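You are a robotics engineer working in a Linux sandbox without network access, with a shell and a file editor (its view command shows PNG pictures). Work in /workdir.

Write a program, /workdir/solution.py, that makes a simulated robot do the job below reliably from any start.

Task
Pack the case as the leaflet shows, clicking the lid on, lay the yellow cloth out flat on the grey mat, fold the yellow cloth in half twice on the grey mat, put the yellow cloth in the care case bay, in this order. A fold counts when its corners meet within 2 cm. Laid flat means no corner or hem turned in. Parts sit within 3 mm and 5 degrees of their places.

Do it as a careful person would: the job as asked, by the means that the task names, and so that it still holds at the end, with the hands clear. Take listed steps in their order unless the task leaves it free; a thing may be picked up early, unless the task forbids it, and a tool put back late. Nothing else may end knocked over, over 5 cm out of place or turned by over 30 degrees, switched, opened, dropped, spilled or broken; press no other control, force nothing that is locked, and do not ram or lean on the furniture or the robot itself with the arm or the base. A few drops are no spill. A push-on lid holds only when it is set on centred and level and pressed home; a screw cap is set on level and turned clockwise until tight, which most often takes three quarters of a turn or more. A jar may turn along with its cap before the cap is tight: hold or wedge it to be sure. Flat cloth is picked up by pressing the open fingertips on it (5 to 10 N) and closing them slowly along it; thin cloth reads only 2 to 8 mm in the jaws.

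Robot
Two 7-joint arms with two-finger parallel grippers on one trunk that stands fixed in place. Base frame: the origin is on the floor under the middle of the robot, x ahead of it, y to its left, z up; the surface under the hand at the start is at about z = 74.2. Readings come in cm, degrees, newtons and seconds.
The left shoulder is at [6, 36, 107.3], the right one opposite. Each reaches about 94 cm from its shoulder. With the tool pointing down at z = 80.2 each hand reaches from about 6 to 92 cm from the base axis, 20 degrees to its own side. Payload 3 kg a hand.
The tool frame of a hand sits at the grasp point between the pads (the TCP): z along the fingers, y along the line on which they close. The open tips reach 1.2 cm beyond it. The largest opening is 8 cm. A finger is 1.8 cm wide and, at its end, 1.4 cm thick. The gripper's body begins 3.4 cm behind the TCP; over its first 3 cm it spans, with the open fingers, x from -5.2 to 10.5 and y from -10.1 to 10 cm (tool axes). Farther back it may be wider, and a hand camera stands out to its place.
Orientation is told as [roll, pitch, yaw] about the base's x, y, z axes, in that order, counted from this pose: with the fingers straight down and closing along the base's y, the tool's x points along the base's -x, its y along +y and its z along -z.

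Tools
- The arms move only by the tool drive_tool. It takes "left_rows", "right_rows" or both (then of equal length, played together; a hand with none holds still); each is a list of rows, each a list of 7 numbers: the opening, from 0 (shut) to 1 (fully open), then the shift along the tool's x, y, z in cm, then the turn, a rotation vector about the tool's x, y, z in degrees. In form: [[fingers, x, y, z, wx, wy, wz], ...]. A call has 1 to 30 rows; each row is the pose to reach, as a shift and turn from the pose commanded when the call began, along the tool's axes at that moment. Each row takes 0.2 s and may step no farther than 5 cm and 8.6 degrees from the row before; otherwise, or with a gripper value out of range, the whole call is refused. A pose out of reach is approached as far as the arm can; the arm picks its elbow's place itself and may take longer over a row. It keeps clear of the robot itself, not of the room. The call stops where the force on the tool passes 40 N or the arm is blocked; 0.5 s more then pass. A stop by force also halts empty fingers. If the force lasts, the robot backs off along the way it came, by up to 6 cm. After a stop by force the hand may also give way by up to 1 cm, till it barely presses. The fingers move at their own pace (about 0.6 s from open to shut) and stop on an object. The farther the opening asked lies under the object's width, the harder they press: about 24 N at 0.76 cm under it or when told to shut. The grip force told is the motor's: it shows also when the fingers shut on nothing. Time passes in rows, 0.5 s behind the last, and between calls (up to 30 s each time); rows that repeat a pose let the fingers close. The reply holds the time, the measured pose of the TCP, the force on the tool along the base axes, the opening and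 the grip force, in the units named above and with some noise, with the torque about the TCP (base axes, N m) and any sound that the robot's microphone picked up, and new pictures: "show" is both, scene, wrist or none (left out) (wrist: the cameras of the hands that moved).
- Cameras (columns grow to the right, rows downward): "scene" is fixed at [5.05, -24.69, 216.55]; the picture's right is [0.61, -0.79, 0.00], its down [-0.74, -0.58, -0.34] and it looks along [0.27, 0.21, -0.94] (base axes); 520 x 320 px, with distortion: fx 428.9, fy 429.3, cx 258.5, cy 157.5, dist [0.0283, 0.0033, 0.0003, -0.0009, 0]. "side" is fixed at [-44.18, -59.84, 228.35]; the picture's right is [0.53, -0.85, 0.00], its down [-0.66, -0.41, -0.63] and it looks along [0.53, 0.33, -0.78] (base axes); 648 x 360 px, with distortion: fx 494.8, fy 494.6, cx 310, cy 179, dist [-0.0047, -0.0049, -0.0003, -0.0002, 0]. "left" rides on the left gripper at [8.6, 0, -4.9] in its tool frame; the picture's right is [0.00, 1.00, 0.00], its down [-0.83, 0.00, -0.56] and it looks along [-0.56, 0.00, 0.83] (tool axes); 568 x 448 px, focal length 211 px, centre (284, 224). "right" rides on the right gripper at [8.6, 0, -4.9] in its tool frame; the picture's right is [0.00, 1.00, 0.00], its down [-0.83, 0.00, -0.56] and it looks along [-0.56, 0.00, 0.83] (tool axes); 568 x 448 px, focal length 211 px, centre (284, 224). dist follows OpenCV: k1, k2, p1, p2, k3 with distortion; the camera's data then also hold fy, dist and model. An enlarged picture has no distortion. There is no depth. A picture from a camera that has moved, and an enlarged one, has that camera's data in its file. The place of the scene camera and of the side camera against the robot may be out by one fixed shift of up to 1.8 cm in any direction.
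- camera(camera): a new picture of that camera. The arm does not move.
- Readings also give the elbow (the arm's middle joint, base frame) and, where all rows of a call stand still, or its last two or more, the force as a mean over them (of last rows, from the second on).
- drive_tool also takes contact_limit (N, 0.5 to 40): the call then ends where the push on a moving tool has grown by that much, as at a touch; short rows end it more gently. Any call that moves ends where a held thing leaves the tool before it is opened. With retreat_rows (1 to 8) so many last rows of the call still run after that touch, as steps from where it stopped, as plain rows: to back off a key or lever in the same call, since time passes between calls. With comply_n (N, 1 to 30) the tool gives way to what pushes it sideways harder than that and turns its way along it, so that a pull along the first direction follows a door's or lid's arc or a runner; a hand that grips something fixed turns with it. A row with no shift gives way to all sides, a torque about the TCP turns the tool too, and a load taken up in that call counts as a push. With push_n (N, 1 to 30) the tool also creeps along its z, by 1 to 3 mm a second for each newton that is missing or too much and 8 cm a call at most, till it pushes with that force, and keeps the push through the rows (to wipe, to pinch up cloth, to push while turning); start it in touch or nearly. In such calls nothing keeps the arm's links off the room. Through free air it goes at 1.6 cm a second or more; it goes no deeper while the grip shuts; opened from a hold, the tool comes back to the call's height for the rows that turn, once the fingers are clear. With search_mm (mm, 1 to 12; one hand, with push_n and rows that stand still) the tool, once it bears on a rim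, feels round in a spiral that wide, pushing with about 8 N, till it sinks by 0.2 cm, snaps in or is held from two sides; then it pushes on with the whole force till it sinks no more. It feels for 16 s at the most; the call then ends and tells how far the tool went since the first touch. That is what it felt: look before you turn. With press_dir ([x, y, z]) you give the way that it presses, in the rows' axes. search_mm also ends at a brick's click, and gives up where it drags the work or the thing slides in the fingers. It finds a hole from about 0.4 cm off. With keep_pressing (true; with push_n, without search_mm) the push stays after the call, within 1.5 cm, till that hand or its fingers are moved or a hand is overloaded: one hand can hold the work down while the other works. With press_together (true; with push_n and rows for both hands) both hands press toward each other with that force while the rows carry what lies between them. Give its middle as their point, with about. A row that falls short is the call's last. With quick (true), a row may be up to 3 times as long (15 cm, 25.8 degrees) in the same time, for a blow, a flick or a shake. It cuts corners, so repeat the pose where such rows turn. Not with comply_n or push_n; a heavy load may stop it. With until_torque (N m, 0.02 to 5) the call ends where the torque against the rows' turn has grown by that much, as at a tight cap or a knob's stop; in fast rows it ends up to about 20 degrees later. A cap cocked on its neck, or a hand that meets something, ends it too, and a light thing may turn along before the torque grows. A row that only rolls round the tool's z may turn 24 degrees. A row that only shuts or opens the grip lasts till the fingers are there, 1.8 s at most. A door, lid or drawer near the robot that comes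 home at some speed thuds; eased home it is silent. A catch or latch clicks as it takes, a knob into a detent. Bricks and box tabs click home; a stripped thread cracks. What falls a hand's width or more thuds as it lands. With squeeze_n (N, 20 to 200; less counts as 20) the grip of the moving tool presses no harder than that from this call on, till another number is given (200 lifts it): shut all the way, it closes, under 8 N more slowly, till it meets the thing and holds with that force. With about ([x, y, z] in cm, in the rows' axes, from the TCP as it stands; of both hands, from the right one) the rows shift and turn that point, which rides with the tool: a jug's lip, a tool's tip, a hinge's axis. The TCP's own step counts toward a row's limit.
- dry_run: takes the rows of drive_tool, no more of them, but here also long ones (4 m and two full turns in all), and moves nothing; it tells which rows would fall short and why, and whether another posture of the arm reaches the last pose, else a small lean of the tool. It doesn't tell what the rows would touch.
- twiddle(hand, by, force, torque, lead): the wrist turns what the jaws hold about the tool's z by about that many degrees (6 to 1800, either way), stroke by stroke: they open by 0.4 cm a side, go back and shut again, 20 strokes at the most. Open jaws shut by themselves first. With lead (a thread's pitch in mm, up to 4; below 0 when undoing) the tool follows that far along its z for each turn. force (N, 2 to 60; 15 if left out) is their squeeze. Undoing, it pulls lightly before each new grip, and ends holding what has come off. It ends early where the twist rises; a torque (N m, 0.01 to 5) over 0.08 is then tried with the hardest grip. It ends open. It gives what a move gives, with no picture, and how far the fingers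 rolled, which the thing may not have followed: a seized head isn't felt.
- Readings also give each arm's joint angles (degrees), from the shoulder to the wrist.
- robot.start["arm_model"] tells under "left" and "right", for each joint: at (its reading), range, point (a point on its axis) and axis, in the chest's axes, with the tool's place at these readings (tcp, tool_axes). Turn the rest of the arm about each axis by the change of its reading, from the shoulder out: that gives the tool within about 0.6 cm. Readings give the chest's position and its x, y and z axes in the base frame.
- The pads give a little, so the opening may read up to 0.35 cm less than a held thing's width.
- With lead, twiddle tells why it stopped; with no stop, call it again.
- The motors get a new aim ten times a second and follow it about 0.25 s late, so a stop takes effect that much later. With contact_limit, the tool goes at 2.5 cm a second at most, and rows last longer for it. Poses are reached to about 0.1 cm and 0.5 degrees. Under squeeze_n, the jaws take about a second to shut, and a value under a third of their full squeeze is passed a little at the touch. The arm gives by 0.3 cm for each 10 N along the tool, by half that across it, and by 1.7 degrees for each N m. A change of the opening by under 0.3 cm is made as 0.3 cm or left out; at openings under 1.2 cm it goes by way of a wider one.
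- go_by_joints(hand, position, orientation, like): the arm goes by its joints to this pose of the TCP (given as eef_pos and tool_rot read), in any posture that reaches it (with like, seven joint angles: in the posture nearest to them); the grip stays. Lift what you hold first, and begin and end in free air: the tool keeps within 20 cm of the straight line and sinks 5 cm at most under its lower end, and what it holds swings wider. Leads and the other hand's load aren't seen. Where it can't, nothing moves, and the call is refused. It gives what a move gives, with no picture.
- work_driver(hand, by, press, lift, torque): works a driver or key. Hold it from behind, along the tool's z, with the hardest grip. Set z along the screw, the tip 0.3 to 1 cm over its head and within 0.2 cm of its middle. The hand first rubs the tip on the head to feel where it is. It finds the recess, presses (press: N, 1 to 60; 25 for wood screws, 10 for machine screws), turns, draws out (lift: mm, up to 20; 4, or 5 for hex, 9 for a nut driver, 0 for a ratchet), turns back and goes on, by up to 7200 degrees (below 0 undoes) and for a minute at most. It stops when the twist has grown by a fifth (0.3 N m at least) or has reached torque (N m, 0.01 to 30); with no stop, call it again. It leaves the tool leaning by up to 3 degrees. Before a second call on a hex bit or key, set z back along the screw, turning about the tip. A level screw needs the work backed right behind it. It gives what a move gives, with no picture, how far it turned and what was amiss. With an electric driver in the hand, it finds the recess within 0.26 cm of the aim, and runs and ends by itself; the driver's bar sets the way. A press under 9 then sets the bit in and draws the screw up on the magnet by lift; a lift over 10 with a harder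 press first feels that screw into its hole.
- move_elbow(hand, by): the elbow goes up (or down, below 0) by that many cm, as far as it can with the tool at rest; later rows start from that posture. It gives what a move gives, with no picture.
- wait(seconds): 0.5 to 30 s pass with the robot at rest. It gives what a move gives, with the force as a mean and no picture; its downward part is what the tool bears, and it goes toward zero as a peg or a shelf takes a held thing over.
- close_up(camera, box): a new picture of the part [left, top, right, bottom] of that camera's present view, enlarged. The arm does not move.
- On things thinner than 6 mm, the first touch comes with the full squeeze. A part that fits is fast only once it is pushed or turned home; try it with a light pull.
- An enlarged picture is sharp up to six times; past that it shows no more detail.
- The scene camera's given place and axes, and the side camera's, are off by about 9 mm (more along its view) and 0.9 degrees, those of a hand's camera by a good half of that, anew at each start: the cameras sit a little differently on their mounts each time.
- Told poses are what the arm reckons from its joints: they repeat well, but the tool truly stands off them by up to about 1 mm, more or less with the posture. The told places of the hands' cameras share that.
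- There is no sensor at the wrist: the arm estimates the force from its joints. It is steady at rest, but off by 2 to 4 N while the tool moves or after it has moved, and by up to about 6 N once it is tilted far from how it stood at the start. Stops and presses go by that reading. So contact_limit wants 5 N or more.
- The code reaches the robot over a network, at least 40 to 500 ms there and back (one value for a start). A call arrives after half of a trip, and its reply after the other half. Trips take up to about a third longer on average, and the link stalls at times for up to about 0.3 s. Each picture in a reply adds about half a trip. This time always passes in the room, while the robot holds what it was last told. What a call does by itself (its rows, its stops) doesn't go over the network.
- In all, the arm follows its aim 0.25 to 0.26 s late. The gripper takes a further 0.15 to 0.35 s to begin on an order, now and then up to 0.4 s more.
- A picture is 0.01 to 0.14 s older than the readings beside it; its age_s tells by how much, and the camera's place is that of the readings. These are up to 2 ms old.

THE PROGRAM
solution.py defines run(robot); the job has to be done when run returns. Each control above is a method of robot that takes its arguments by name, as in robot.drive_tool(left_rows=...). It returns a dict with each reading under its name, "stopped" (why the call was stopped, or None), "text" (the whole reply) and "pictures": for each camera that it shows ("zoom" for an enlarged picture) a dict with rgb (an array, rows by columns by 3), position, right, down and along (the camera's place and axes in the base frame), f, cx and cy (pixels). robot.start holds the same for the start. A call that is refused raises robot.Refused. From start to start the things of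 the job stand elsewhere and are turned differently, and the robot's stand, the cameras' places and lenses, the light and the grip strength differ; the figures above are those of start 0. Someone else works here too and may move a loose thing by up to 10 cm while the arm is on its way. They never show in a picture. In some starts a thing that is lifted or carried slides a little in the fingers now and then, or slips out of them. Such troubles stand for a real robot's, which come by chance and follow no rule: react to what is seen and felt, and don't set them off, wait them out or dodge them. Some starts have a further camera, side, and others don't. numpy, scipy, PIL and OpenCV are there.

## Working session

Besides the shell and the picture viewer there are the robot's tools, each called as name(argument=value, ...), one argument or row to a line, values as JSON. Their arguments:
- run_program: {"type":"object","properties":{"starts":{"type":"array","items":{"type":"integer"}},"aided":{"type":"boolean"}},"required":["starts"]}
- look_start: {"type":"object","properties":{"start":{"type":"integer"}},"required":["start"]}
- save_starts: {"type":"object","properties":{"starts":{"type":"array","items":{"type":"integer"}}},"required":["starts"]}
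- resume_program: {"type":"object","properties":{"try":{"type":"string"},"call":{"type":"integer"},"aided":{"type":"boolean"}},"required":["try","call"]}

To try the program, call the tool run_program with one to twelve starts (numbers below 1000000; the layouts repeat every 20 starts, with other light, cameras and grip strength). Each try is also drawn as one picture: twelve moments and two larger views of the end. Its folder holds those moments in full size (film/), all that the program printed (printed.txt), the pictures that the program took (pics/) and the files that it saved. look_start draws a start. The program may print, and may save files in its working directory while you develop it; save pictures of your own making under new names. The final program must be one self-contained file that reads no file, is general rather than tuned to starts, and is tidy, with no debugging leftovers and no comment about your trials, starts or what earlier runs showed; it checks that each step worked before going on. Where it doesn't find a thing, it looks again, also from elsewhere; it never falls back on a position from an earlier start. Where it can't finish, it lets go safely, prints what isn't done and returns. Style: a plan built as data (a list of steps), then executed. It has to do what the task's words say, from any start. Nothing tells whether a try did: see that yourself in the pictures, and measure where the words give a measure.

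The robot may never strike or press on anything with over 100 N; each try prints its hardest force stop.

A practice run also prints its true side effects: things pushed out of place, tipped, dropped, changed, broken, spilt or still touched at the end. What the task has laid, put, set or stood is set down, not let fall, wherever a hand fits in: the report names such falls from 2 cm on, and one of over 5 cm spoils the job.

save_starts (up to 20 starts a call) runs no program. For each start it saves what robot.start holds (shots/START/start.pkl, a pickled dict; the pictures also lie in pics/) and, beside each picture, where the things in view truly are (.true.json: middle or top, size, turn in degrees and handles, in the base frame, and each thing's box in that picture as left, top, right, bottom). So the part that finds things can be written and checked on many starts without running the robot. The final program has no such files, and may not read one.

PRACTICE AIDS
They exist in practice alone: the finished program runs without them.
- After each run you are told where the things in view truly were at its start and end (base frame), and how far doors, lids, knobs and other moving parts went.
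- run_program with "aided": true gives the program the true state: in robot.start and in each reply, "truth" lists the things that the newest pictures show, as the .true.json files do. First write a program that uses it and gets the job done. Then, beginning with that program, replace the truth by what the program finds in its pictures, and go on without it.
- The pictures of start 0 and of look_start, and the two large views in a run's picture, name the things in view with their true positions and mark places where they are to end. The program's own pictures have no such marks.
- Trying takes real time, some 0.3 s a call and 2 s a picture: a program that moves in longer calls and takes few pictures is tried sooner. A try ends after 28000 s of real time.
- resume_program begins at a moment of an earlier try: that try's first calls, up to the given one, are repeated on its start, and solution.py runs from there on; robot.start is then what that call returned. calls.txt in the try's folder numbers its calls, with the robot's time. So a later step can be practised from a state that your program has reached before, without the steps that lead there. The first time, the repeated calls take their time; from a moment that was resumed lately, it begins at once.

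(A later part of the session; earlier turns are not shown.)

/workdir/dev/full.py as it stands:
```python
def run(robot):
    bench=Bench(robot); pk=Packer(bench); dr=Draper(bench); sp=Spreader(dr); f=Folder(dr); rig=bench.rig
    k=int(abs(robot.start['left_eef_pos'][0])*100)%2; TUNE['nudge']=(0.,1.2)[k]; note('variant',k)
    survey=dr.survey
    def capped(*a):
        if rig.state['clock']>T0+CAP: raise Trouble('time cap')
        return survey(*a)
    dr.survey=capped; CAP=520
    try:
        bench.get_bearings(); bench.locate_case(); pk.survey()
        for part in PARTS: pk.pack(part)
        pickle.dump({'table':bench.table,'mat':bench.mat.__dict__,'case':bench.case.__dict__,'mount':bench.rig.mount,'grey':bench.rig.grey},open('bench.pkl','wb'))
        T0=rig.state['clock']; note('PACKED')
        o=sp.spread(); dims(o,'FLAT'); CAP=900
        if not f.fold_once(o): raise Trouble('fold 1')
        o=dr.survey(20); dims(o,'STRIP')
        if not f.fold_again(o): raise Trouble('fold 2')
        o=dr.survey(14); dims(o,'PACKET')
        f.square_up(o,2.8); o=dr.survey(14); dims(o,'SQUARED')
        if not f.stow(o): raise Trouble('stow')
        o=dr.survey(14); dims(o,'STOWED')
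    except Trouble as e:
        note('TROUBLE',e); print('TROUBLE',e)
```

View /workdir/runs/082_start9/shots.png

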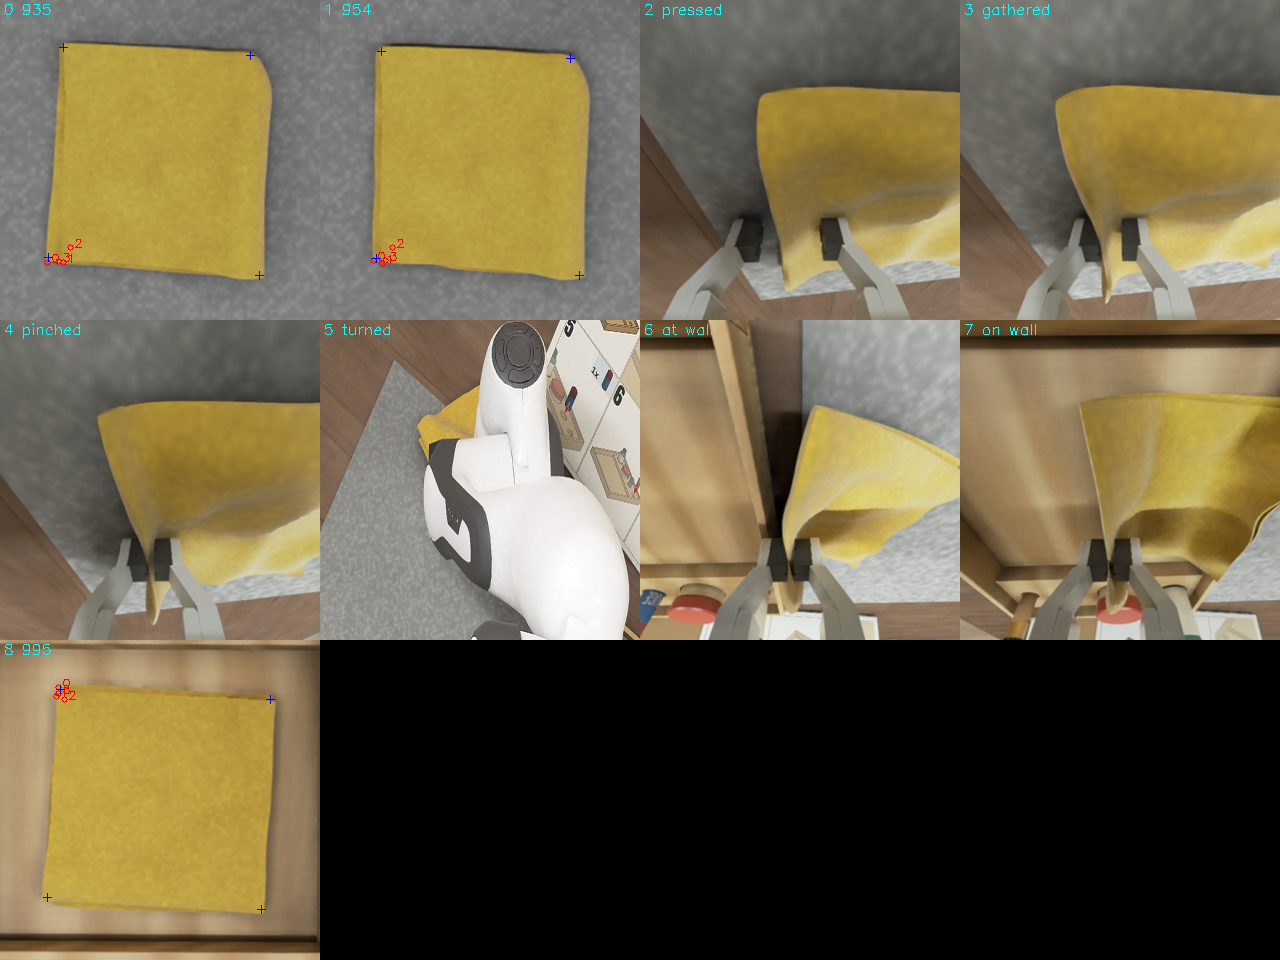

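```bash
cd /workdir; wc -l src/*.py dev/lay.py dev/full.py dev/chead.py dev/devhead.py; cat src/s00_head.py src/s10_geom.py
```

```text
    20 src/s00_head.py
   236 src/s10_geom.py
   288 src/s20_parts.py
   129 src/s30_cloth.py
   186 src/s40_rig.py
   160 src/s45_bench.py
   433 src/s50_pack.py
   190 src/s60_cloth_hands.py
   269 src/s70_spread.py
   167 src/s80_fold.py
    64 dev/lay.py
    23 dev/full.py
   108 dev/chead.py
    46 dev/devhead.py
  2319 total
"""Pack a care case, then lay out, fold and stow its cloth, with two arms.

All lengths are in cm and all angles in degrees, in the robot's base frame.
The hand cameras are calibrated on the mat first; everything else is found in their pictures.
"""
from dataclasses import dataclass

import cv2
import numpy as np
from scipy import ndimage, optimize
from scipy.spatial.transform import Rotation

HANDS = ("left", "right")
UP = np.array([0.0, 0.0, 1.0])


class Trouble(Exception):
    """A step cannot be completed."""


# ---------------------------------------------------------------- geometry and pictures

def unit(v):
    v = np.asarray(v, float)
    return v / max(np.linalg.norm(v), 1e-9)


def heading(degrees):
    return np.array([np.cos(np.radians(degrees)), np.sin(np.radians(degrees))])


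def bearing(v):
    return float(np.degrees(np.arctan2(v[1], v[0])))


def wrap(degrees, period=360.0):
    return (degrees + period / 2) % period - period / 2


def left_of(v):
    return np.array([-v[1], v[0]])


def at(xy, z):
    """Points of the plane lifted to height z."""
    xy = np.asarray(xy, float)[..., :2]
    return np.concatenate([xy, np.broadcast_to(np.asarray(z, float)[..., None], xy.shape[:-1] + (1,))], -1)


def turn(vector_degrees):
    return Rotation.from_rotvec(np.asarray(vector_degrees, float), degrees=True).as_matrix()


def attitude(yaw=0.0, pitch=0.0, roll=0.0):
    """Tool axes (as columns) for the robot's roll, pitch and yaw; all zero is fingers down."""
    return Rotation.from_euler("xyz", [roll, pitch, yaw], degrees=True).as_matrix() @ np.diag([-1.0, 1.0, -1.0])


@dataclass
class Frame:
    """A place and a direction on the table."""
    origin: np.ndarray
    yaw: float

    def world(self, ahead, left):
        return self.origin + np.multiply.outer(ahead, heading(self.yaw)) + np.multiply.outer(left, heading(self.yaw + 90))

    def local(self, xy):
        d = np.asarray(xy, float)[..., :2] - self.origin
        return np.stack([d @ heading(self.yaw), d @ heading(self.yaw + 90)], -1)


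class Picture:
    """A hand camera's picture.

    `mount` corrects the told camera pose by a shift and a turn in camera axes.
    `grey` is the mat's colour in this camera and sets the white balance.
    """

    def __init__(self, data, mount=np.zeros(6), grey=np.full(3, 120.0)):
        self.rgb = np.asarray(data["rgb"], np.float32) * (120 / grey).astype(np.float32)
        self.f, self.centre = float(data["f"]), np.array([data["cx"], data["cy"]], float) - 0.5
        self.told_position = np.array(data["position"], float)
        self.told_axes = np.array([data["right"], data["down"], data["along"]], float).T
        self.remount(mount)

    def remount(self, mount):
        self.position = self.told_position + self.told_axes @ mount[:3]
        self.axes = self.told_axes @ turn(mount[3:])
        return self

    def pixels(self, points):
        d = (np.asarray(points, float) - self.position) @ self.axes
        return self.centre + self.f * d[..., :2] / np.maximum(d[..., 2:], 1e-3)

    def on_plane(self, pixels, z):
        d = at((np.asarray(pixels, float) - self.centre) / self.f, 1.0) @ self.axes.T
        return (self.position + d * ((z - self.position[2]) / d[..., 2])[..., None])[..., :2]

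    def colours(self, points, image=None):
        """What the picture shows at these points in space; NaN outside it."""
        image = self.rgb if image is None else image
        uv = self.pixels(points).astype(np.float32)
        flat = uv.reshape(-1, 2)
        rows = np.resize(flat, (-(-len(flat) // 1024), 1024, 2))
        out = cv2.remap(image, rows, None, cv2.INTER_LINEAR, borderMode=cv2.BORDER_REPLICATE)
        out = out.reshape((-1,) + image.shape[2:])[:len(flat)]
        out[((flat < 0) | (flat > np.array(image.shape[1::-1]) - 1)).any(1)] = np.nan
        return out.reshape(uv.shape[:-1] + image.shape[2:])

    def hide(self, corners, margin):
        """Blanks the convex solid with these corners, widened by `margin` degrees."""
        mask = np.zeros(self.rgb.shape[:2], np.uint8)
        hull = cv2.convexHull(np.clip(self.pixels(corners), -2e4, 2e4).round().astype(np.int32))
        cv2.fillConvexPoly(mask, hull, 1)
        cv2.polylines(mask, [hull], True, 1, 1 + int(2 * self.f * np.radians(margin)))
        self.rgb[mask > 0] = np.nan

    def tones(self):
        """Per pixel, as logarithms: brightness against the mat, red against green, blue against green."""
        red, green, blue = np.moveaxis(np.log(blurred(self.rgb, 0.7) / 120 + 0.04), -1, 0)
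        return np.dstack([green, red - green, blue - green])


class Grid:
    """A square patch of the table as an image: rows run along x, columns along y."""

    def __init__(self, centre, half, density):
        self.density, self.size = density, int(round(2 * half * density))
        self.corner = np.asarray(centre, float)[:2] - (self.size - 1) / 2 / density

    def places(self, cells=None):
        if cells is None:
            cells = np.stack(np.meshgrid(np.arange(self.size), np.arange(self.size), indexing="ij"), -1)
        return self.corner + np.asarray(cells, float) / self.density

    def cells(self, xy):
        return (np.asarray(xy, float)[..., :2] - self.corner) * self.density

    def view(self, picture, z, image=None):
        return picture.colours(at(self.places(), z), image)


def box_corners(xs, ys, zs):
    return np.array([(x, y, z) for x in xs for y in ys for z in zs], float)


def blurred(image, sigma):
    return cv2.GaussianBlur(image, (0, 0), sigma)


def warmth(rgb):
    """Red against blue, whatever the brightness: low on grey, high on wood."""
    return (rgb[..., 0] - rgb[..., 2]) / (rgb[..., 0] + rgb[..., 2] + 10)


def peak(score):
    """The place of the highest score, to a fraction of a cell."""
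    cell = np.array(np.unravel_index(np.argmax(score), score.shape))
    place = cell.astype(float)
    for axis, step in enumerate(np.eye(2, dtype=int)):
        if 0 < cell[axis] < score.shape[axis] - 1:
            a, b, c = score[tuple(cell - step)], score[tuple(cell)], score[tuple(cell + step)]
            place[axis] += np.clip(0.5 * (a - c) / min(a - 2 * b + c, -1e-9), -0.5, 0.5)
    return place, float(score[tuple(cell)])


def find_rectangle(contrast, grid, length, width, yaws):
    """The rectangle that is high in `contrast` within and low just outside, with its weakest side's step."""
    contrast = np.nan_to_num(contrast, nan=float(np.nanmedian(contrast))).astype(np.float32)
    stencil = Grid((0, 0), np.hypot(length, width) / 2 + 2.5, grid.density)
    stencil.size |= 1
    offsets = stencil.places() - stencil.places().mean((0, 1))
    best = (-np.inf, None, 0.0)
    for yaw in yaws:
        local = Frame(np.zeros(2), yaw).local(offsets)
        sides = []
        for axis, sign in ((0, 1), (0, -1), (1, 1), (1, -1)):
            out = sign * local[..., axis] - (length, width)[axis] / 2
            kernel = -out * np.exp(-out ** 2 / 1.2) * (np.abs(local[..., 1 - axis]) < (width, length)[axis] / 2)
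            kernel = np.where(kernel > 0, kernel / kernel[kernel > 0].sum(), -kernel / kernel[kernel < 0].sum())
            sides.append(cv2.filter2D(contrast, -1, kernel.astype(np.float32), borderType=cv2.BORDER_REPLICATE))
        cell, score = peak(np.mean(sides, 0) + np.min(sides, 0))
        if score > best[0]:
            weakest = float(np.min(sides, 0)[tuple(np.round(cell).astype(int))])
            best = (score, Frame(grid.places(cell), float(yaw)), weakest)
    return best[1], best[2]


# ---------------------------------------------------------------- the mat and the camera mounts

MAT_SIDE = 36.0
MAT_THICKNESS = 0.2


def find_mat(picture, z):
    grid = Grid(picture.position, 60, 2.5)
    grey = -np.clip(warmth(grid.view(picture, z)), -0.3, 0.35)
    mat, _ = find_rectangle(grey, grid, MAT_SIDE, MAT_SIDE, np.arange(-44, 46, 3))
    mat, step = find_rectangle(grey, grid, MAT_SIDE, MAT_SIDE, mat.yaw + np.arange(-2, 2.1, 0.5))
    return mat if step > 0.04 else None


def mat_landmarks(pictures, mat, z):
    """Spots of the mat's grain that are seen in several pictures: (spot, picture, pixel) triples."""
    grid = Grid(mat.origin, 24, 6)
    patch, reach = 15, 24
    grains = []
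    for picture in pictures:
        grey = np.log(picture.rgb.mean(2) + 10)
        view = grid.view(picture, z, grey)
        view = np.nan_to_num(view, nan=float(np.nanmean(view)))
        grains.append(np.clip(blurred(view, 0.8) - blurred(view, 4), -0.06, 0.06))
    sightings, spots = [], 0
    for first, grain in enumerate(grains):
        for ahead in np.arange(-14, 14.1, 4.6):
            for left in np.arange(-14, 14.1, 4.6):
                r, c = np.round(grid.cells(mat.world(ahead, left))).astype(int)
                sample = grain[r - patch:r + patch + 1, c - patch:c + patch + 1]
                if min(r, c) < patch + reach or sample.std() < 0.003:
                    continue
                seen = [(first, np.array([r, c], float))]
                for other in range(first + 1, len(grains)):
                    area = grains[other][r - patch - reach:r + patch + reach + 1, c - patch - reach:c + patch + reach + 1]
                    cell, likeness = peak(cv2.matchTemplate(area, sample, cv2.TM_CCOEFF_NORMED))
                    if likeness > 0.6:
                        seen.append((other, cell + [r - reach, c - reach]))
                if len(seen) > 1:
                    sightings += [(spots, i, pictures[i].pixels(at(grid.places(cell), z))) for i, cell in seen]
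                    spots += 1
    return sightings


def calibrate(pictures, mat, z):
    """The mount correction of one camera under which its pictures of the mat agree, and the error left."""
    mount, error = np.zeros(6), np.inf
    for _ in range(2):
        sightings = mat_landmarks([p.remount(mount) for p in pictures], mat, z)
        if len(sightings) < 60:
            return mount, np.inf
        spot, shown_in, pixel = (np.array(column) for column in zip(*sightings))
        origin = np.unique(spot, return_index=True)[1][spot]
        later = origin != np.arange(len(spot))

        def gaps(trial):
            places = np.zeros((len(spot), 2))
            for i, picture in enumerate(pictures):
                places[shown_in == i] = picture.remount(trial).on_plane(pixel[shown_in == i], z)
            return (places - places[origin])[later].ravel()

        for scale in (0.5, 0.05):
            mount = optimize.least_squares(lambda m: np.r_[gaps(m), 0.03 * m], mount, loss="cauchy", f_scale=scale).x
        error = float(np.median(np.abs(gaps(mount))))
    return mount, error
```

```bash
cd /workdir; cat src/s40_rig.py src/s45_bench.py
```

```text
# ---------------------------------------------------------------- the arms

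TIP = 1.2                                       # the fingertips reach this far beyond the TCP
CAMERA_PLACE = np.array([8.6, 0.0, -4.9])       # in tool axes
CAMERA_AXES = np.array([[0.0, -0.83, -0.56], [1.0, 0.0, 0.0], [0.0, -0.56, 0.83]])
PICTURE_SIZE = np.array([568, 448])
FOCAL_LENGTH = 211.0
NEAREST, REACH = 31.5, 76.0                     # from the shoulder, on the level, with the fingers down
WRIST = 20.7                                    # from the TCP back to the wrist
SIDE = {"left": 1, "right": -1}
OTHER = {"left": "right", "right": "left"}


def pose(xy, z, yaw=0.0, pitch=0.0, roll=0.0):
    return np.array([xy[0], xy[1], z, yaw, pitch, roll], float)


def raised(place, z):
    return np.r_[place[:2], z, place[3:]]


class Rig:
    """Both arms and their cameras. A pose is [x, y, z, yaw, pitch, roll] of the TCP."""

    def __init__(self, robot):
        self.robot = robot
        self.state = robot.start
        chest = np.array(self.state["chest position"])
        self.shoulder = {h: (chest + self.state["arm_model"][h]["point"][1])[:2] for h in HANDS}
        self.shoulder_height = chest[2]
        self.opening = {h: 8.0 for h in HANDS}
        self.mount = {h: np.zeros(6) for h in HANDS}
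        self.grey = {h: np.full(3, 120.0) for h in HANDS}
        self.heard = []

    # readings

    def pose(self, hand):
        roll, pitch, yaw = self.state[hand + "_tool_rot"]
        position = self.state[hand + "_eef_pos"]
        return pose(position, position[2], self.wrist_yaw(hand, position, yaw), pitch, roll)

    def width(self, hand):
        return self.state[hand + "_width"]

    def force(self, hand):
        return np.array(self.state[hand + "_contact_force"])

    def stretch(self, hand, xy):
        return np.linalg.norm(np.asarray(xy)[..., :2] - self.shoulder[hand], axis=-1)

    def easy_yaw(self, hand, xy):
        """The yaw in the middle of the wrist's range."""
        return bearing(np.asarray(xy[:2]) - self.shoulder[hand]) - 45 * SIDE[hand]

    def wrist_yaw(self, hand, xy, yaw, period=360.0):
        """Of the yaws that equal this one up to `period`, the one nearest the middle of the wrist's range."""
        middle = self.easy_yaw(hand, xy)
        return middle + wrap(yaw - middle, period)

    def lean(self, hand, xy, yaw):
        """The least pitch at which the hand reaches this place with this yaw; 90 if none does."""
        distance = self.stretch(hand, xy)
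        shift = np.clip(distance, NEAREST, REACH) - distance
        outward = heading(yaw) @ unit(np.asarray(xy[:2]) - self.shoulder[hand])
        return float(np.degrees(np.arcsin(shift / WRIST / outward))) if abs(shift) < WRIST * abs(outward) else 90.0 * bool(shift)

    # moves

    def play(self, tracks, **options):
        """Drives the hands through these poses, one per row. Returns why it stopped early, or None."""
        base = {hand: self.pose(hand) for hand in tracks}
        done, total = 0, len(next(iter(tracks.values())))
        while done < total:
            count = min(30, total - done)
            for hand, track in tracks.items():
                turned = np.linalg.norm(np.array(track[done:done + count])[:, 3:] - base[hand][3:], axis=1)
                count = min(count, max(1, int(np.argmax(np.r_[turned, np.inf] > 120))))
            rows = {}
            for hand, track in tracks.items():
                axes = attitude(*base[hand][3:])
                rows[hand + "_rows"] = [
                    [self.opening[hand] / 8, *((p[:3] - base[hand][:3]) @ axes).tolist(),
                     *Rotation.from_matrix(axes.T @ attitude(*p[3:])).as_rotvec(degrees=True).tolist()]
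                    for p in track[done:done + count]]
                base[hand] = track[done + count - 1]
            self.state = self.robot.drive_tool(**rows, **options)
            if self.state.get("heard"):
                self.heard.append(str(self.state["heard"]))
            short = [key for key in self.state if "out of reach" in key]
            if self.state["stopped"] or short:
                return self.state["stopped"] or short[0]
            done += count
        return None

    def move(self, paths, step=4.0, rest=0, smooth=False, **options):
        """Moves the hands together through their waypoints, by at most `step` cm a row, and rests for some rows."""
        paths = {hand: np.vstack([self.pose(hand), path]) for hand, path in paths.items()}
        legs = np.max([np.maximum(np.linalg.norm(np.diff(path[:, :3], axis=0), axis=1) / step,
                                  np.linalg.norm(np.diff(path[:, 3:], axis=0), axis=1) / 7.0)
                       for path in paths.values()], 0)
        if smooth:
            marks = np.r_[0, np.cumsum(legs + 1e-6)]
            ramp = np.arange(1, np.ceil(marks[-1]) + 4)
            pace = np.minimum(1, np.minimum(ramp, ramp[::-1]) / 4)
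            times = np.cumsum(pace) / pace.sum() * marks[-1]
        else:
            marks = np.r_[0, np.cumsum(np.maximum(1, np.ceil(legs - 0.02)))]
            times = np.arange(1, marks[-1] + 1)
        times = np.r_[times, [marks[-1]] * rest]
        return self.play({hand: np.stack([np.interp(times, marks, column) for column in path.T], 1)
                          for hand, path in paths.items()}, **options)

    def go(self, hand, *path, **options):
        return self.move({hand: path}, **options)

    def unwind(self, hand, target):
        """Goes by the joints to a pose in free air, into the posture with the elbow up."""
        azimuth = bearing(target[:2] - self.shoulder[hand])
        like = [-SIDE[hand] * azimuth, 0, 0, 125, 0, 55, SIDE[hand] * (target[3] - azimuth)]
        try:
            self.state = self.robot.go_by_joints(hand=hand, position=target[:3].tolist(),
                                                 orientation=target[:2:-1].tolist(), like=like)
        except self.robot.Refused:
            pass

    def twisted(self, hand):
        return abs(self.state[hand + "_joint angles"][4]) > 60

    def settle(self, hand, target, tolerance=0.035):
        """Takes out what is left of the way to `target`."""
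        for _ in range(3):
            gap = target - self.pose(hand)
            if np.linalg.norm(gap[:2]) < tolerance and abs(gap[2]) < 0.1 and np.abs(gap[4:]).max() < 0.35:
                break
            self.go(hand, target, rest=1)

    def set_opening(self, hands, opening, **options):
        for hand in hands:
            self.opening[hand] = float(np.clip(opening, 0, 8))
        return self.play({hand: [self.pose(hand)] * 2 for hand in hands}, **options)

    def close_along(self, hands, openings, **options):
        """Takes the fingers through these openings, one per row."""
        for hand in hands:
            self.opening[hand] = openings[-1]
        rows = [[float(opening) / 8] + [0.0] * 6 for opening in openings]
        self.state = self.robot.drive_tool(**{hand + "_rows": rows for hand in hands}, **options)

    def lower(self, hand, z, step=0.25, limit=5.0):
        """Goes straight down to z, and tells whether something stopped it first."""
        return self.go(hand, raised(self.pose(hand), z), step=step, contact_limit=limit) is not None

    # cameras

    @staticmethod
    def viewpoint(target, distance, yaw, pitch, straight_down=False):
        """The pose that has the camera this far from `target`: facing it, or right above it."""
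        tool = attitude(yaw, pitch)
        position = np.asarray(target) - tool @ CAMERA_PLACE + distance * (UP if straight_down else -tool @ CAMERA_AXES[:, 2])
        return pose(position, position[2], yaw, pitch)

    def look(self, hand, target=None, radius=None):
        """A picture, enlarged around `target` if one is given, with the hand itself blanked."""
        place = self.pose(hand)
        tool = attitude(*place[3:])
        if target is None:
            data = self.robot.camera(camera=hand)["pictures"][hand]
        else:
            offset = ((np.asarray(target) - place[:3]) @ tool - CAMERA_PLACE) @ CAMERA_AXES
            depth = max(offset[2], 1.0)
            half = PICTURE_SIZE / PICTURE_SIZE[1] * np.clip(radius * FOCAL_LENGTH / depth, 38, PICTURE_SIZE[1] / 2)
            middle = np.clip(PICTURE_SIZE / 2 + FOCAL_LENGTH * offset[:2] / depth, half, PICTURE_SIZE - half)
            box = np.clip(np.r_[middle - half, middle + half].round(), 0, np.tile(PICTURE_SIZE, 2))
            data = self.robot.close_up(camera=hand, box=box.astype(int).tolist())["pictures"]["zoom"]
        picture = Picture(data, self.mount[hand], self.grey[hand])
        gap = self.width(hand) / 2
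        margin = 0.8 if self.mount[hand].any() else 5.0
        for side in (1, -1):
            finger = np.r_[box_corners((-0.95, 0.95), (side * gap, side * (gap + 1.45)), (TIP, -1.0)),
                           box_corners((-1.1, 1.1), (side * (gap + 0.3), side * (gap + 2.8)), (-3.2, -4.4))]
            picture.hide(finger @ tool.T + place[:3], margin)
        picture.hide(box_corners((-3.2, 3.2), (-10.1, 10.1), (-3.4, -5.0)) @ tool.T + place[:3], margin)
        return picture


# ---------------------------------------------------------------- the job: getting one's bearings

CRUISE = 14.0  # height of the TCP over the table at which an empty hand passes over everything loose


class Bench:
    """What is known about the table, and the moves that all steps share."""

    def __init__(self, robot):
        self.rig = Rig(robot)
        self.table = None
        self.mat = None
        self.case = None
        self.feet = {}     # part -> where its foot stands
        self.lying = {}    # part -> bearing from its top to its foot; `feet` then holds its grasp point
        self.packed = []
        self.holding = set()  # the hands that hold the cloth
        self.heap = np.zeros((0, 2))  # places that the loose cloth covers

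    @property
    def mat_top(self):
        return self.table + MAT_THICKNESS

    def floor_at(self, xy, radius=0.0):
        if self.case and (np.abs(self.case.local(xy)) < [CASE_LENGTH / 2, CASE_WIDTH / 2]).all():
            return self.table + (CASE_RACK if self.case.local(xy)[0] > RACK_EDGE else CASE_FLOOR)
        return self.mat_top if np.abs(self.mat.local(xy)).max() < MAT_SIDE / 2 + radius else self.table

    def case_walls(self):
        """Places, half a cm apart, along the walls of the case and of its bay."""
        along, across = np.arange(-CASE_LENGTH / 2, CASE_LENGTH / 2, 0.5), np.arange(-CASE_WIDTH / 2, CASE_WIDTH / 2, 0.5)
        return np.concatenate([self.case.world(along, side * CASE_WIDTH / 2) for side in (1, -1)]
                              + [self.case.world(a, across) for a in (-CASE_LENGTH / 2, RACK_EDGE, CASE_LENGTH / 2)])

    def seat(self, part):
        """Where the part's foot belongs."""
        if part is LID:
            return self.seat(TIN) + UP * (TIN.height + 0.35 - LID.height)
        return at(self.case.world(HOLE_ROW, HOLES[part][0]), self.table + CASE_FLOOR)

    def hand_for(self, xy):
        return "right" if self.rig.stretch("right", xy) < REACH else "left"

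    def rest_pose(self, hand):
        return pose((40, 56 * SIDE[hand]), self.table + 32)

    def fly(self, hand, target, **options):
        """Takes an empty hand to `target`, up and over whatever is on the table."""
        start = self.rig.pose(hand)
        path = [target]
        if np.linalg.norm(start[:2] - target[:2]) > 1.5 or np.abs(start[3:] - target[3:]).max() > 10:
            level = self.table + CRUISE
            path = [raised(p, level) for p in (start, target) if p[2] < level - 0.3] + path
        stopped = self.rig.go(hand, *path, **options)
        if stopped or self.rig.twisted(hand):
            note("untwist", stopped, self.rig.state[hand + "_joint angles"])
            outward = unit(target[:2] - self.rig.shoulder[hand])
            if (self.rig.shoulder[hand][1] + 48 * outward[1] - self.rig.pose(OTHER[hand])[1]) * SIDE[hand] < 40:
                outward = heading(10 * SIDE[hand])
            neutral = pose(self.rig.shoulder[hand] + 48 * outward, self.table + 30, target[3])
            self.rig.go(hand, raised(self.rig.pose(hand), neutral[2]), neutral)
            self.rig.unwind(hand, neutral)
            stopped = self.rig.go(hand, raised(target, max(target[2], self.table + CRUISE)), target, **options)
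        return not stopped

    def park(self, hand):
        rest = self.rest_pose(hand)
        for _ in range(3):
            start = self.rig.pose(hand)
            if np.linalg.norm(start[:3] - rest[:3]) > 2:
                self.rig.go(hand, raised(start, max(start[2], self.table + CRUISE)), rest)

    def give_room(self, hand, xy):
        """Parks the other hand if it is free and near the place that this one is going to."""
        other = OTHER[hand]
        if other not in self.holding and (self.rig.pose(other)[1] - xy[1]) * SIDE[other] < 55:
            self.park(other)

    def view(self, hand, target, distance, yaw, pitch, radius, straight_down=False):
        """A picture of `target` from the given distance and direction, or from as near to that as the hand reaches."""
        place = self.rig.viewpoint(target, distance, yaw, pitch, straight_down)
        outward = place[:2] + WRIST * np.sin(np.radians(pitch)) * heading(yaw) - self.rig.shoulder[hand]
        length = np.linalg.norm(outward)
        place[:2] += unit(outward) * (np.clip(length, NEAREST + 1, REACH - 2) - length)
        self.give_room(hand, place)
        self.fly(hand, place, rest=1)
        return self.rig.look(hand, target, radius)

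    def get_bearings(self, table_guess=74.0):
        """Finds the mat, feels its height, calibrates both hand cameras on it and finds the case."""
        rig = self.rig
        self.table = table_guess
        rig.move({"left": [self.rest_pose("left")], "right": [pose((55, -24), self.table + 34, 0, 25)]}, rest=1)
        for xy in ((55, -24), (50, -5), (62, -14), (45, -38)):
            rig.go("right", pose(xy, self.table + 34, 0, 25), rest=1)
            survey = rig.look("right")
            self.mat = find_mat(survey, self.mat_top)
            if self.mat:
                break
        else:
            raise Trouble("the grey mat was not found")
        self.feel_mat()
        for hand in reversed(HANDS):
            self.calibrate_camera(hand)
        self.mat = find_mat(survey.remount(rig.mount["right"]), self.mat_top) or self.mat

    def feel_mat(self):
        rig = self.rig
        spot = self.mat.world(-6.0, -4.0)
        self.fly("right", pose(spot, self.mat_top + TIP + 3))
        for _ in range(4):
            rig.lower("right", self.mat_top + TIP - 3, step=0.2, limit=6.0)
            touch = rig.pose("right")
            rig.play({"right": [touch] * 4}, push_n=5)
            if rig.force("right")[2] > 2:
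                break
        else:
            raise Trouble("the mat was not felt")
        self.table = rig.pose("right")[2] - TIP - MAT_THICKNESS

    def calibrate_camera(self, hand):
        rig = self.rig
        target = at(self.mat.world(-3.0, 4.0 * SIDE[hand]), self.mat_top)
        views = [(34, 0, 26), (25, 25, 8), (25, -100, 12), (32, -70, 20), (28, -35, 30), (22, -50, 0)]
        pictures = []
        for distance, yaw, pitch in views:
            pictures.append(self.view(hand, target, distance, yaw * SIDE[hand], pitch, 17))
            if len(pictures) >= 4:
                mount, error = calibrate(pictures, self.mat, self.mat_top)
                if error < 0.05 and np.abs(mount).max() < 3:
                    rig.mount[hand] = mount
                    shown = Grid(target, 12, 1).view(pictures[0], self.mat_top)
                    rig.grey[hand] = np.nanmedian(shown.reshape(-1, 3), 0)
                    return
        raise Trouble(f"the {hand} camera could not be calibrated on the mat")

    def locate_case(self):
        for ahead, left, yaw in ((-3, -24, 0), (0, -34, 20), (-8, -14, -20)):
            target = at(self.mat.world(ahead, left), self.table)
            case = find_case(self.view("right", target, 44, yaw, 22, 40), self.table)
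            if case is None:
                continue
            row = at(case.world(HOLE_ROW, 0.0), self.table + CASE_RACK)
            if self.refit_case(self.view("right", row, 26, case.yaw, 22, 12), case, 2.0):
                return
        raise Trouble("the case was not found")

    def refit_case(self, picture, case, shift, standing=(), focus=0.0):
        """Takes the exact place of the case from its empty holes, if it lies within `shift` of `case`."""
        empty = [part for part in HOLES if part not in self.packed]
        if shift:
            case, _ = find_holes(picture, case, self.table, empty, shift, 4.5 if len(empty) > 1 else 0)
        case = fit_case(picture, case, self.table, empty, standing, focus)
        note("case", case, shift, "err", case and case.origin - where("pine care case")[:2])
        if case:
            self.case = case
            self.feet.update({part: self.seat(part) for part in self.packed})
        return bool(case)
```

```bash
cd /workdir; cat src/s30_cloth.py src/s60_cloth_hands.py
```

```text
# ---------------------------------------------------------------- the cloth as pictures show it

def yellowness(tones):
    """From 0 to 1: how far a colour lies from the table's, the mat's and the case's toward the cloth's."""
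    return np.clip((-tones[..., 2] - 0.30) / 0.3, 0, 1) * (tones[..., 1] > 0.05) * (tones[..., 1] < 0.36)


def cloth_places(pictures, centre, z):
    """Places at height z, half a cm apart, of the largest patch that is yellow in all these pictures."""
    grid = Grid(centre, 50, 2)
    votes = np.array([grid.view(p, z, yellowness(p.tones()).astype(np.float32)) for p in pictures])
    yellow = (np.nan_to_num(votes, nan=1).min(0) > 0.5) & np.isfinite(votes).any(0)
    labels, count = ndimage.label(ndimage.binary_opening(yellow))
    if not count:
        return np.zeros((0, 2))
    return grid.places()[labels == 1 + np.argmax(np.bincount(labels.ravel())[1:])]


@dataclass
class Tip:
    """A point of the cloth's outline: the way into the cloth, the angle there, and how crooked its two sides are."""
    xy: np.ndarray
    inward: np.ndarray
    angle: float
    crooked: float

    @property
    def flaw(self):
        """Under 1 for what looks like a corner of the cloth lying open."""
        return max(abs(self.angle - 89) / 13, self.crooked / 0.3)


class Outline:
    """The cloth's outline at height z, as places 0.2 cm apart, counterclockwise."""
    STEP = 0.2

    def __init__(self, picture, centre, z, half=30.0):
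        self.grid = Grid(centre, half, 10)
        yellow = self.grid.view(picture, z, yellowness(picture.tones()).astype(np.float32))
        labels, count = ndimage.label(ndimage.binary_opening(np.nan_to_num(yellow) > 0.5, iterations=2))
        if (labels > 0).sum() < 30 * self.grid.density ** 2:
            raise Trouble("the cloth is not in the picture")
        self.mask = ndimage.binary_fill_holes(labels == 1 + np.argmax(np.bincount(labels.ravel())[1:]))
        self.area = self.mask.sum() / self.grid.density ** 2
        self.centre = self.grid.places(ndimage.center_of_mass(self.mask))
        unseen = np.isnan(yellow)
        unseen[[0, -1]] = unseen[:, [0, -1]] = True
        self.whole = not (ndimage.binary_dilation(self.mask, iterations=4) & unseen).any()
        contour = max(cv2.findContours(self.mask.astype(np.uint8), cv2.RETR_EXTERNAL, cv2.CHAIN_APPROX_NONE)[0], key=len)
        points = ndimage.gaussian_filter1d(self.grid.places(contour[:, 0, ::-1]), 1.5, axis=0, mode="wrap")
        if np.sum(points[:, 0] * np.roll(points[:, 1], -1) - points[:, 1] * np.roll(points[:, 0], -1)) < 0:
            points = points[::-1]
        run = np.r_[0, np.cumsum(np.linalg.norm(points - np.roll(points, -1, 0), axis=1))]
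        marks = np.arange(0, run[-1], self.STEP)
        self.points = np.stack([np.interp(marks, run[:-1], column, period=run[-1]) for column in points.T], 1)

    def stretch(self, index, start, end):
        """The outline from `start` to `end` cm beyond this point."""
        return self.points[(index + np.arange(round(start / self.STEP), round(end / self.STEP) + 1)) % len(self.points)]

    def nearest(self, xy):
        return int(np.argmin(np.linalg.norm(self.points - xy, axis=1)))

    def tip(self, index, side=4.0):
        sides = [self.stretch(index, -side, -0.8)[::-1], self.stretch(index, 0.8, side)]
        ways = [unit(np.polyfit(np.arange(len(points)), points, 1)[0]) for points in sides]
        crooked = max(np.ptp(points @ left_of(way)) for points, way in zip(sides, ways))
        angle = (bearing(ways[0]) - bearing(ways[1])) % 360
        return Tip(self.points[index], heading(bearing(ways[1]) + angle / 2), angle, crooked)

    def edge(self, xy, half=3.5):
        """The point of the outline's straightened course next to xy, and the way into the cloth there."""
        points = self.stretch(self.nearest(xy), -half, half)
        way, middle = unit(np.polyfit(np.arange(len(points)), points, 1)[0]), points.mean(0)
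        return middle + way * ((xy - middle) @ way), left_of(way)

    def box(self):
        """The middle and the direction of the smallest rectangle around the outline."""
        middle, _, yaw = cv2.minAreaRect(self.points.astype(np.float32))
        return Frame(np.array(middle), wrap(yaw, 90.0))

    def size(self):
        """The sides of that rectangle, along x and along y."""
        return np.ptp(self.box().local(self.points), axis=0)

    def apex(self, corner):
        """Where the two hems that run toward this corner would meet."""
        index = self.nearest(corner.xy)
        lines = [self.edge(self.stretch(index, way, way)[0], 2.0) for way in (-5.5, 5.5)]
        return np.linalg.lstsq([inward for _, inward in lines], [point @ inward for point, inward in lines], rcond=0.1)[0]

    def corners(self):
        """The outermost points toward near right, far right, far left and near left, taking the outline as a box."""
        yaw = self.box().yaw
        return [self.tip(int(np.argmax(self.points @ heading(yaw + slant)))) for slant in (-135, -45, 45, 135)]

    def bend(self, first, second):
        """How far the outline strays from the straight line on its way from one tip to the next."""
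        start = self.nearest(first.xy)
        points = self.stretch(start, 0, (self.nearest(second.xy) - start) % len(self.points) * self.STEP)
        return float(np.abs((points - first.xy) @ left_of(unit(second.xy - first.xy))).max())

    def tips(self):
        """The points where the outline turns sharply."""
        reach = round(2.0 / self.STEP)
        before, after = self.points - np.roll(self.points, reach, 0), np.roll(self.points, -reach, 0) - self.points
        turning = np.degrees(np.arctan2(before[:, 0] * after[:, 1] - before[:, 1] * after[:, 0], (before * after).sum(1)))
        sharp = (turning > 35) & (turning == ndimage.maximum_filter1d(turning, 2 * reach + 1, mode="wrap"))
        return [self.tip(index) for index in np.flatnonzero(sharp)]


def bared_width(picture, hem, inward, z):
    """How much of the lower layer shows beside the upper one's hem, a faint line; None if there is no such line."""
    step = 0.025
    along, into = np.arange(-4.0, 4.0, step), np.arange(-0.6, 2.6, step)
    points = at(hem + along[:, None, None] * left_of(inward) + into[:, None] * inward, z)
    yellow = np.nan_to_num(picture.colours(points, yellowness(picture.tones()).astype(np.float32)))
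    depth = into - into[0] - ndimage.gaussian_filter1d((1 - yellow).sum(1) * step, 4)[:, None]
    bright = np.log(np.nan_to_num(picture.colours(points)[..., :2].sum(-1), nan=200) + 1)
    sharp, soft = (ndimage.gaussian_filter(bright, (5, width), order=(0, 1)) for width in (0.9, 2.5))
    line = np.clip((sharp - soft) / (np.median(np.abs(sharp - soft)) + 1e-6), -3, 8) * (depth > 0.2)
    score, total = np.zeros(len(into)), np.zeros(len(into))
    for row, depths in zip(line[::8], depth[::8]):
        options = np.stack([np.roll(score, shift) - abs(shift) for shift in (-1, 0, 1)])
        score, total = options.max(0) + row, total[(np.arange(len(into)) + 1 - options.argmax(0)) % len(into)] + depths
    rows = len(line[::8])
    note("      line", score.max() / rows, total[np.argmax(score)] / rows)
    return total[np.argmax(score)] / rows if score.max() > 2.8 * rows else None

# ---------------------------------------------------------------- the job: handling cloth

CLOTH_SIDE = 29.4
GATHER = 5.0  # opening from which the fingers gather flat cloth


def tilted(place, axis, degrees):
    """The pose leant about a level axis through the TCP."""
    axes = turn(degrees * at(axis, 0.0)) @ attitude(*place[3:])
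    roll, pitch, yaw = Rotation.from_matrix(axes @ attitude()).as_euler("xyz", degrees=True)
    return pose(place, place[2], place[3] + wrap(yaw - place[3]), pitch, roll)


class Draper:
    """Looks at the cloth, and pinches, slides, carries and lays it."""

    def __init__(self, bench):
        self.bench, self.rig = bench, bench.rig
        self.last_seen = None

    # looking

    def outline_from(self, hand, centre, height, radius, yaw=0.0, pitch=24.0):
        bench = self.bench
        picture = bench.view(hand, at(centre, bench.table), height, yaw, pitch, radius, straight_down=True)
        outline = Outline(picture, centre, bench.floor_at(centre) + 0.2, radius + 10)
        shown(picture, outline)
        return outline

    def survey(self, radius=26.0):
        """The cloth's whole outline, from right above it."""
        bench = self.bench
        others = [bench.mat.world(2.0, left) for left in (30, 0, -28)]
        centre = others.pop(0) if self.last_seen is None else self.last_seen
        outline = None
        for attempt in range(7):
            hand = "left" if centre[1] > bench.mat.origin[1] + 12 else "right"
            try:
                outline = self.outline_from(hand, centre, 42, radius, -40 * SIDE[hand] * (attempt // 2 % 2))
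            except Trouble:
                if not others:
                    break
                centre = others.pop(0)
            else:
                if outline.whole and np.linalg.norm(outline.centre - centre) < 7:
                    break
                centre = outline.centre
            radius = 36.0
        if outline is None:
            raise Trouble("the cloth was not found")
        self.last_seen = outline.centre
        return outline

    # poses

    def aloft(self, hand, xy, height, yaw, splay=0.0):
        """The pose this high over the mat, as upright as the arm's reach allows, or splayed to the hand's own side."""
        z = self.bench.mat_top + height
        place = tilted(pose(xy, z, yaw), (-SIDE[hand], 0.0), splay)
        wrist = place[:3] - WRIST * attitude(*place[3:])[:, 2]
        outward = wrist[:2] - self.rig.shoulder[hand]
        distance = np.linalg.norm(outward)
        reach = np.sqrt((REACH + 1) ** 2 - max(wrist[2] - self.rig.shoulder_height, 12) ** 2)
        lean = np.arcsin(np.clip((np.clip(distance, NEAREST, reach) - distance) / WRIST, -0.8, 0.8))
        return tilted(place, left_of(unit(outward)), np.degrees(lean))

    def touching(self, hand, xy, yaw, pitch=None):
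        """The pose with both fingertips on the surface at xy; by default as upright as the arm's reach allows."""
        pitch = np.clip(self.rig.lean(hand, xy, yaw), -30, 35) if pitch is None else pitch
        slant = np.radians(pitch)
        return pose(xy, self.bench.floor_at(xy) + TIP * np.cos(slant) + 0.9 * abs(np.sin(slant)), yaw, pitch)

    def can_touch(self, hand, xy, yaw):
        """Whether the hand gets there, clear of the case's walls and of the parts in it."""
        bench, rig = self.bench, self.rig
        here = Frame(np.asarray(xy[:2]), yaw)
        ahead, aside = np.abs(here.local(bench.case_walls())).T
        near = [min(gap_to_box(here.local(foot), part.radius, (-3.6, 3.6), (-10.1, 10.1)),
                    gap_to_box(here.local(foot), part.radius, (-10.5, 5.2), (-3.5, 3.5)))
                for part, foot in bench.feet.items() if foot[2] + part.height > bench.floor_at(xy) + 4.2]
        return (-30 < rig.lean(hand, xy, yaw) < 35 and abs(yaw - rig.easy_yaw(hand, xy)) < 150 and min(near, default=9) > 0.2
                and not np.any((ahead < 1.5) & (aside < GATHER / 2 + 2.2)))

    # handling

    def press(self, touches, opening):
        """Sets the fingertips down in these poses, lightly. False if a hand does not get there."""
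        bench, rig = self.bench, self.rig
        for hand, touch in touches.items():
            rig.opening[hand] = opening
            hover = raised(touch, bench.table + 12)
            if np.abs(rig.pose(hand) - hover)[[0, 1, 3]].max() > 8:
                if len(touches) == 1:
                    bench.give_room(hand, hover)
                else:
                    hover = self.aloft(hand, touch[:2] + [0, 8 * SIDE[hand]], 12, touch[3])
                bench.fly(hand, hover)
        rig.move({hand: [raised(touch, rig.pose(hand)[2]), raised(touch, touch[2] + 1.8)] for hand, touch in touches.items()})
        if any(np.linalg.norm((rig.pose(hand) - touch)[:3]) > 4.5 for hand, touch in touches.items()):
            note("press: not there")
            return False
        rig.move({hand: [raised(touch, touch[2] + 0.35)] for hand, touch in touches.items()}, step=0.3, rest=1, contact_limit=8)
        rig.play({hand: [rig.pose(hand)] * 5 for hand in touches}, push_n=4)
        note("press", *[(hand[0], touch[[0, 1, 3, 4]], (rig.pose(hand) - touch)[:3], rig.force(hand)[2]) for hand, touch in touches.items()])
        return True

    def rise(self, hands, by, **options):
        self.rig.move({hand: [raised(self.rig.pose(hand), self.rig.pose(hand)[2] + by)] for hand in hands}, **options)

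    def holds(self):
        """Whether the cloth is still in all hands that had it."""
        lost = {hand for hand in self.bench.holding if self.rig.width(hand) < 0.1}
        if lost:
            note("CLOTH LOST", lost, [self.rig.pose(hand)[:3] for hand in lost])
            self.rig.set_opening(lost, 2.0)
        self.bench.holding -= lost
        return not lost

    def pinch(self, touches, opening=GATHER, astride=False):
        """Presses the open fingertips on the cloth and closes them along it. True if all these hands then hold it.

        Fingers that stand `astride` the cloth close just over the ground instead, and take all its layers.
        """
        rig = self.rig
        if not self.press(touches, opening):
            return False
        openings = [*np.linspace(opening, 1.3, 7), 1.3, 1.3]
        if astride:
            self.rise(touches, 0.14)
            rig.close_along(touches, openings)
        else:
            rig.close_along(touches, openings, push_n=7)
        for hand in touches:
            rig.opening[hand] = 0.0
        self.rise(touches, 0.0 if astride else 0.12, rest=4)
        self.rise(touches, 0.8, step=1.0, rest=2)
        rig.play({hand: [rig.pose(hand)] * 2 for hand in touches})
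        note("pinch", [(hand, rig.width(hand)) for hand in touches]); cloth_note("   pinched")
        self.bench.holding |= set(touches)
        return self.holds()

    def unpinch(self, opening=GATHER):
        """Undoes a pinch on the spot: the fingertips smooth the gathered cloth out again."""
        hands = list(self.bench.holding)
        if hands:
            self.rise(hands, -0.8, step=0.4)
            self.rig.close_along(hands, [*np.linspace(1.3, opening, 7), opening], push_n=5)
            self.release(hands, opening)

    def slide(self, touches, ends, opening=0.0, push=5):
        """Presses the fingertips on the cloth and draws its top layer along to these places."""
        rig = self.rig
        if not self.press(touches, opening):
            return
        for _ in range(2):
            if not rig.move({hand: [np.r_[ends[hand], rig.pose(hand)[2:]]] for hand in touches}, step=0.7, rest=1, push_n=push):
                break
        self.rise(touches, 6.0, step=2.5)

    def carry(self, *stations, step=3.0):
        """Takes the hands that hold the cloth through these stations. False once one of them has lost it."""
        for station in stations:
            for _ in range(3):
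                stopped = self.rig.move({hand: [place] for hand, place in station.items()}, step=step, smooth=True, rest=1)
                if not self.holds():
                    return False
                if not stopped:
                    break
        return True

    def drape(self, station, length, drag=3.0, low=TIP + 1.0):
        """Lets the cloth hang, and lays it down trailing behind the hands.

        `station(short, height)` gives the hands' poses that far short of where they end.
        `length` is how far the cloth hangs below the TCP.
        """
        run = length - 2.2 + drag
        if not self.carry(station(run, length + 3.5)):
            return False
        self.rig.play({hand: [self.rig.pose(hand)] * 3 for hand in self.bench.holding})
        cloth_note("   hung"); note("   ", [(self.rig.width(h), self.rig.force(h)) for h in self.bench.holding])
        return self.carry(station(run - 2.0, length), station(4.0, low + 3.0), station(0.0, low), step=2.5)

    def release(self, hands=None, opening=4.0):
        hands = list(self.bench.holding if hands is None else hands)
        if hands:
            self.rig.set_opening(hands, opening)
            self.bench.holding -= set(hands)
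            self.rise(hands, 8.0, step=2.0)
```

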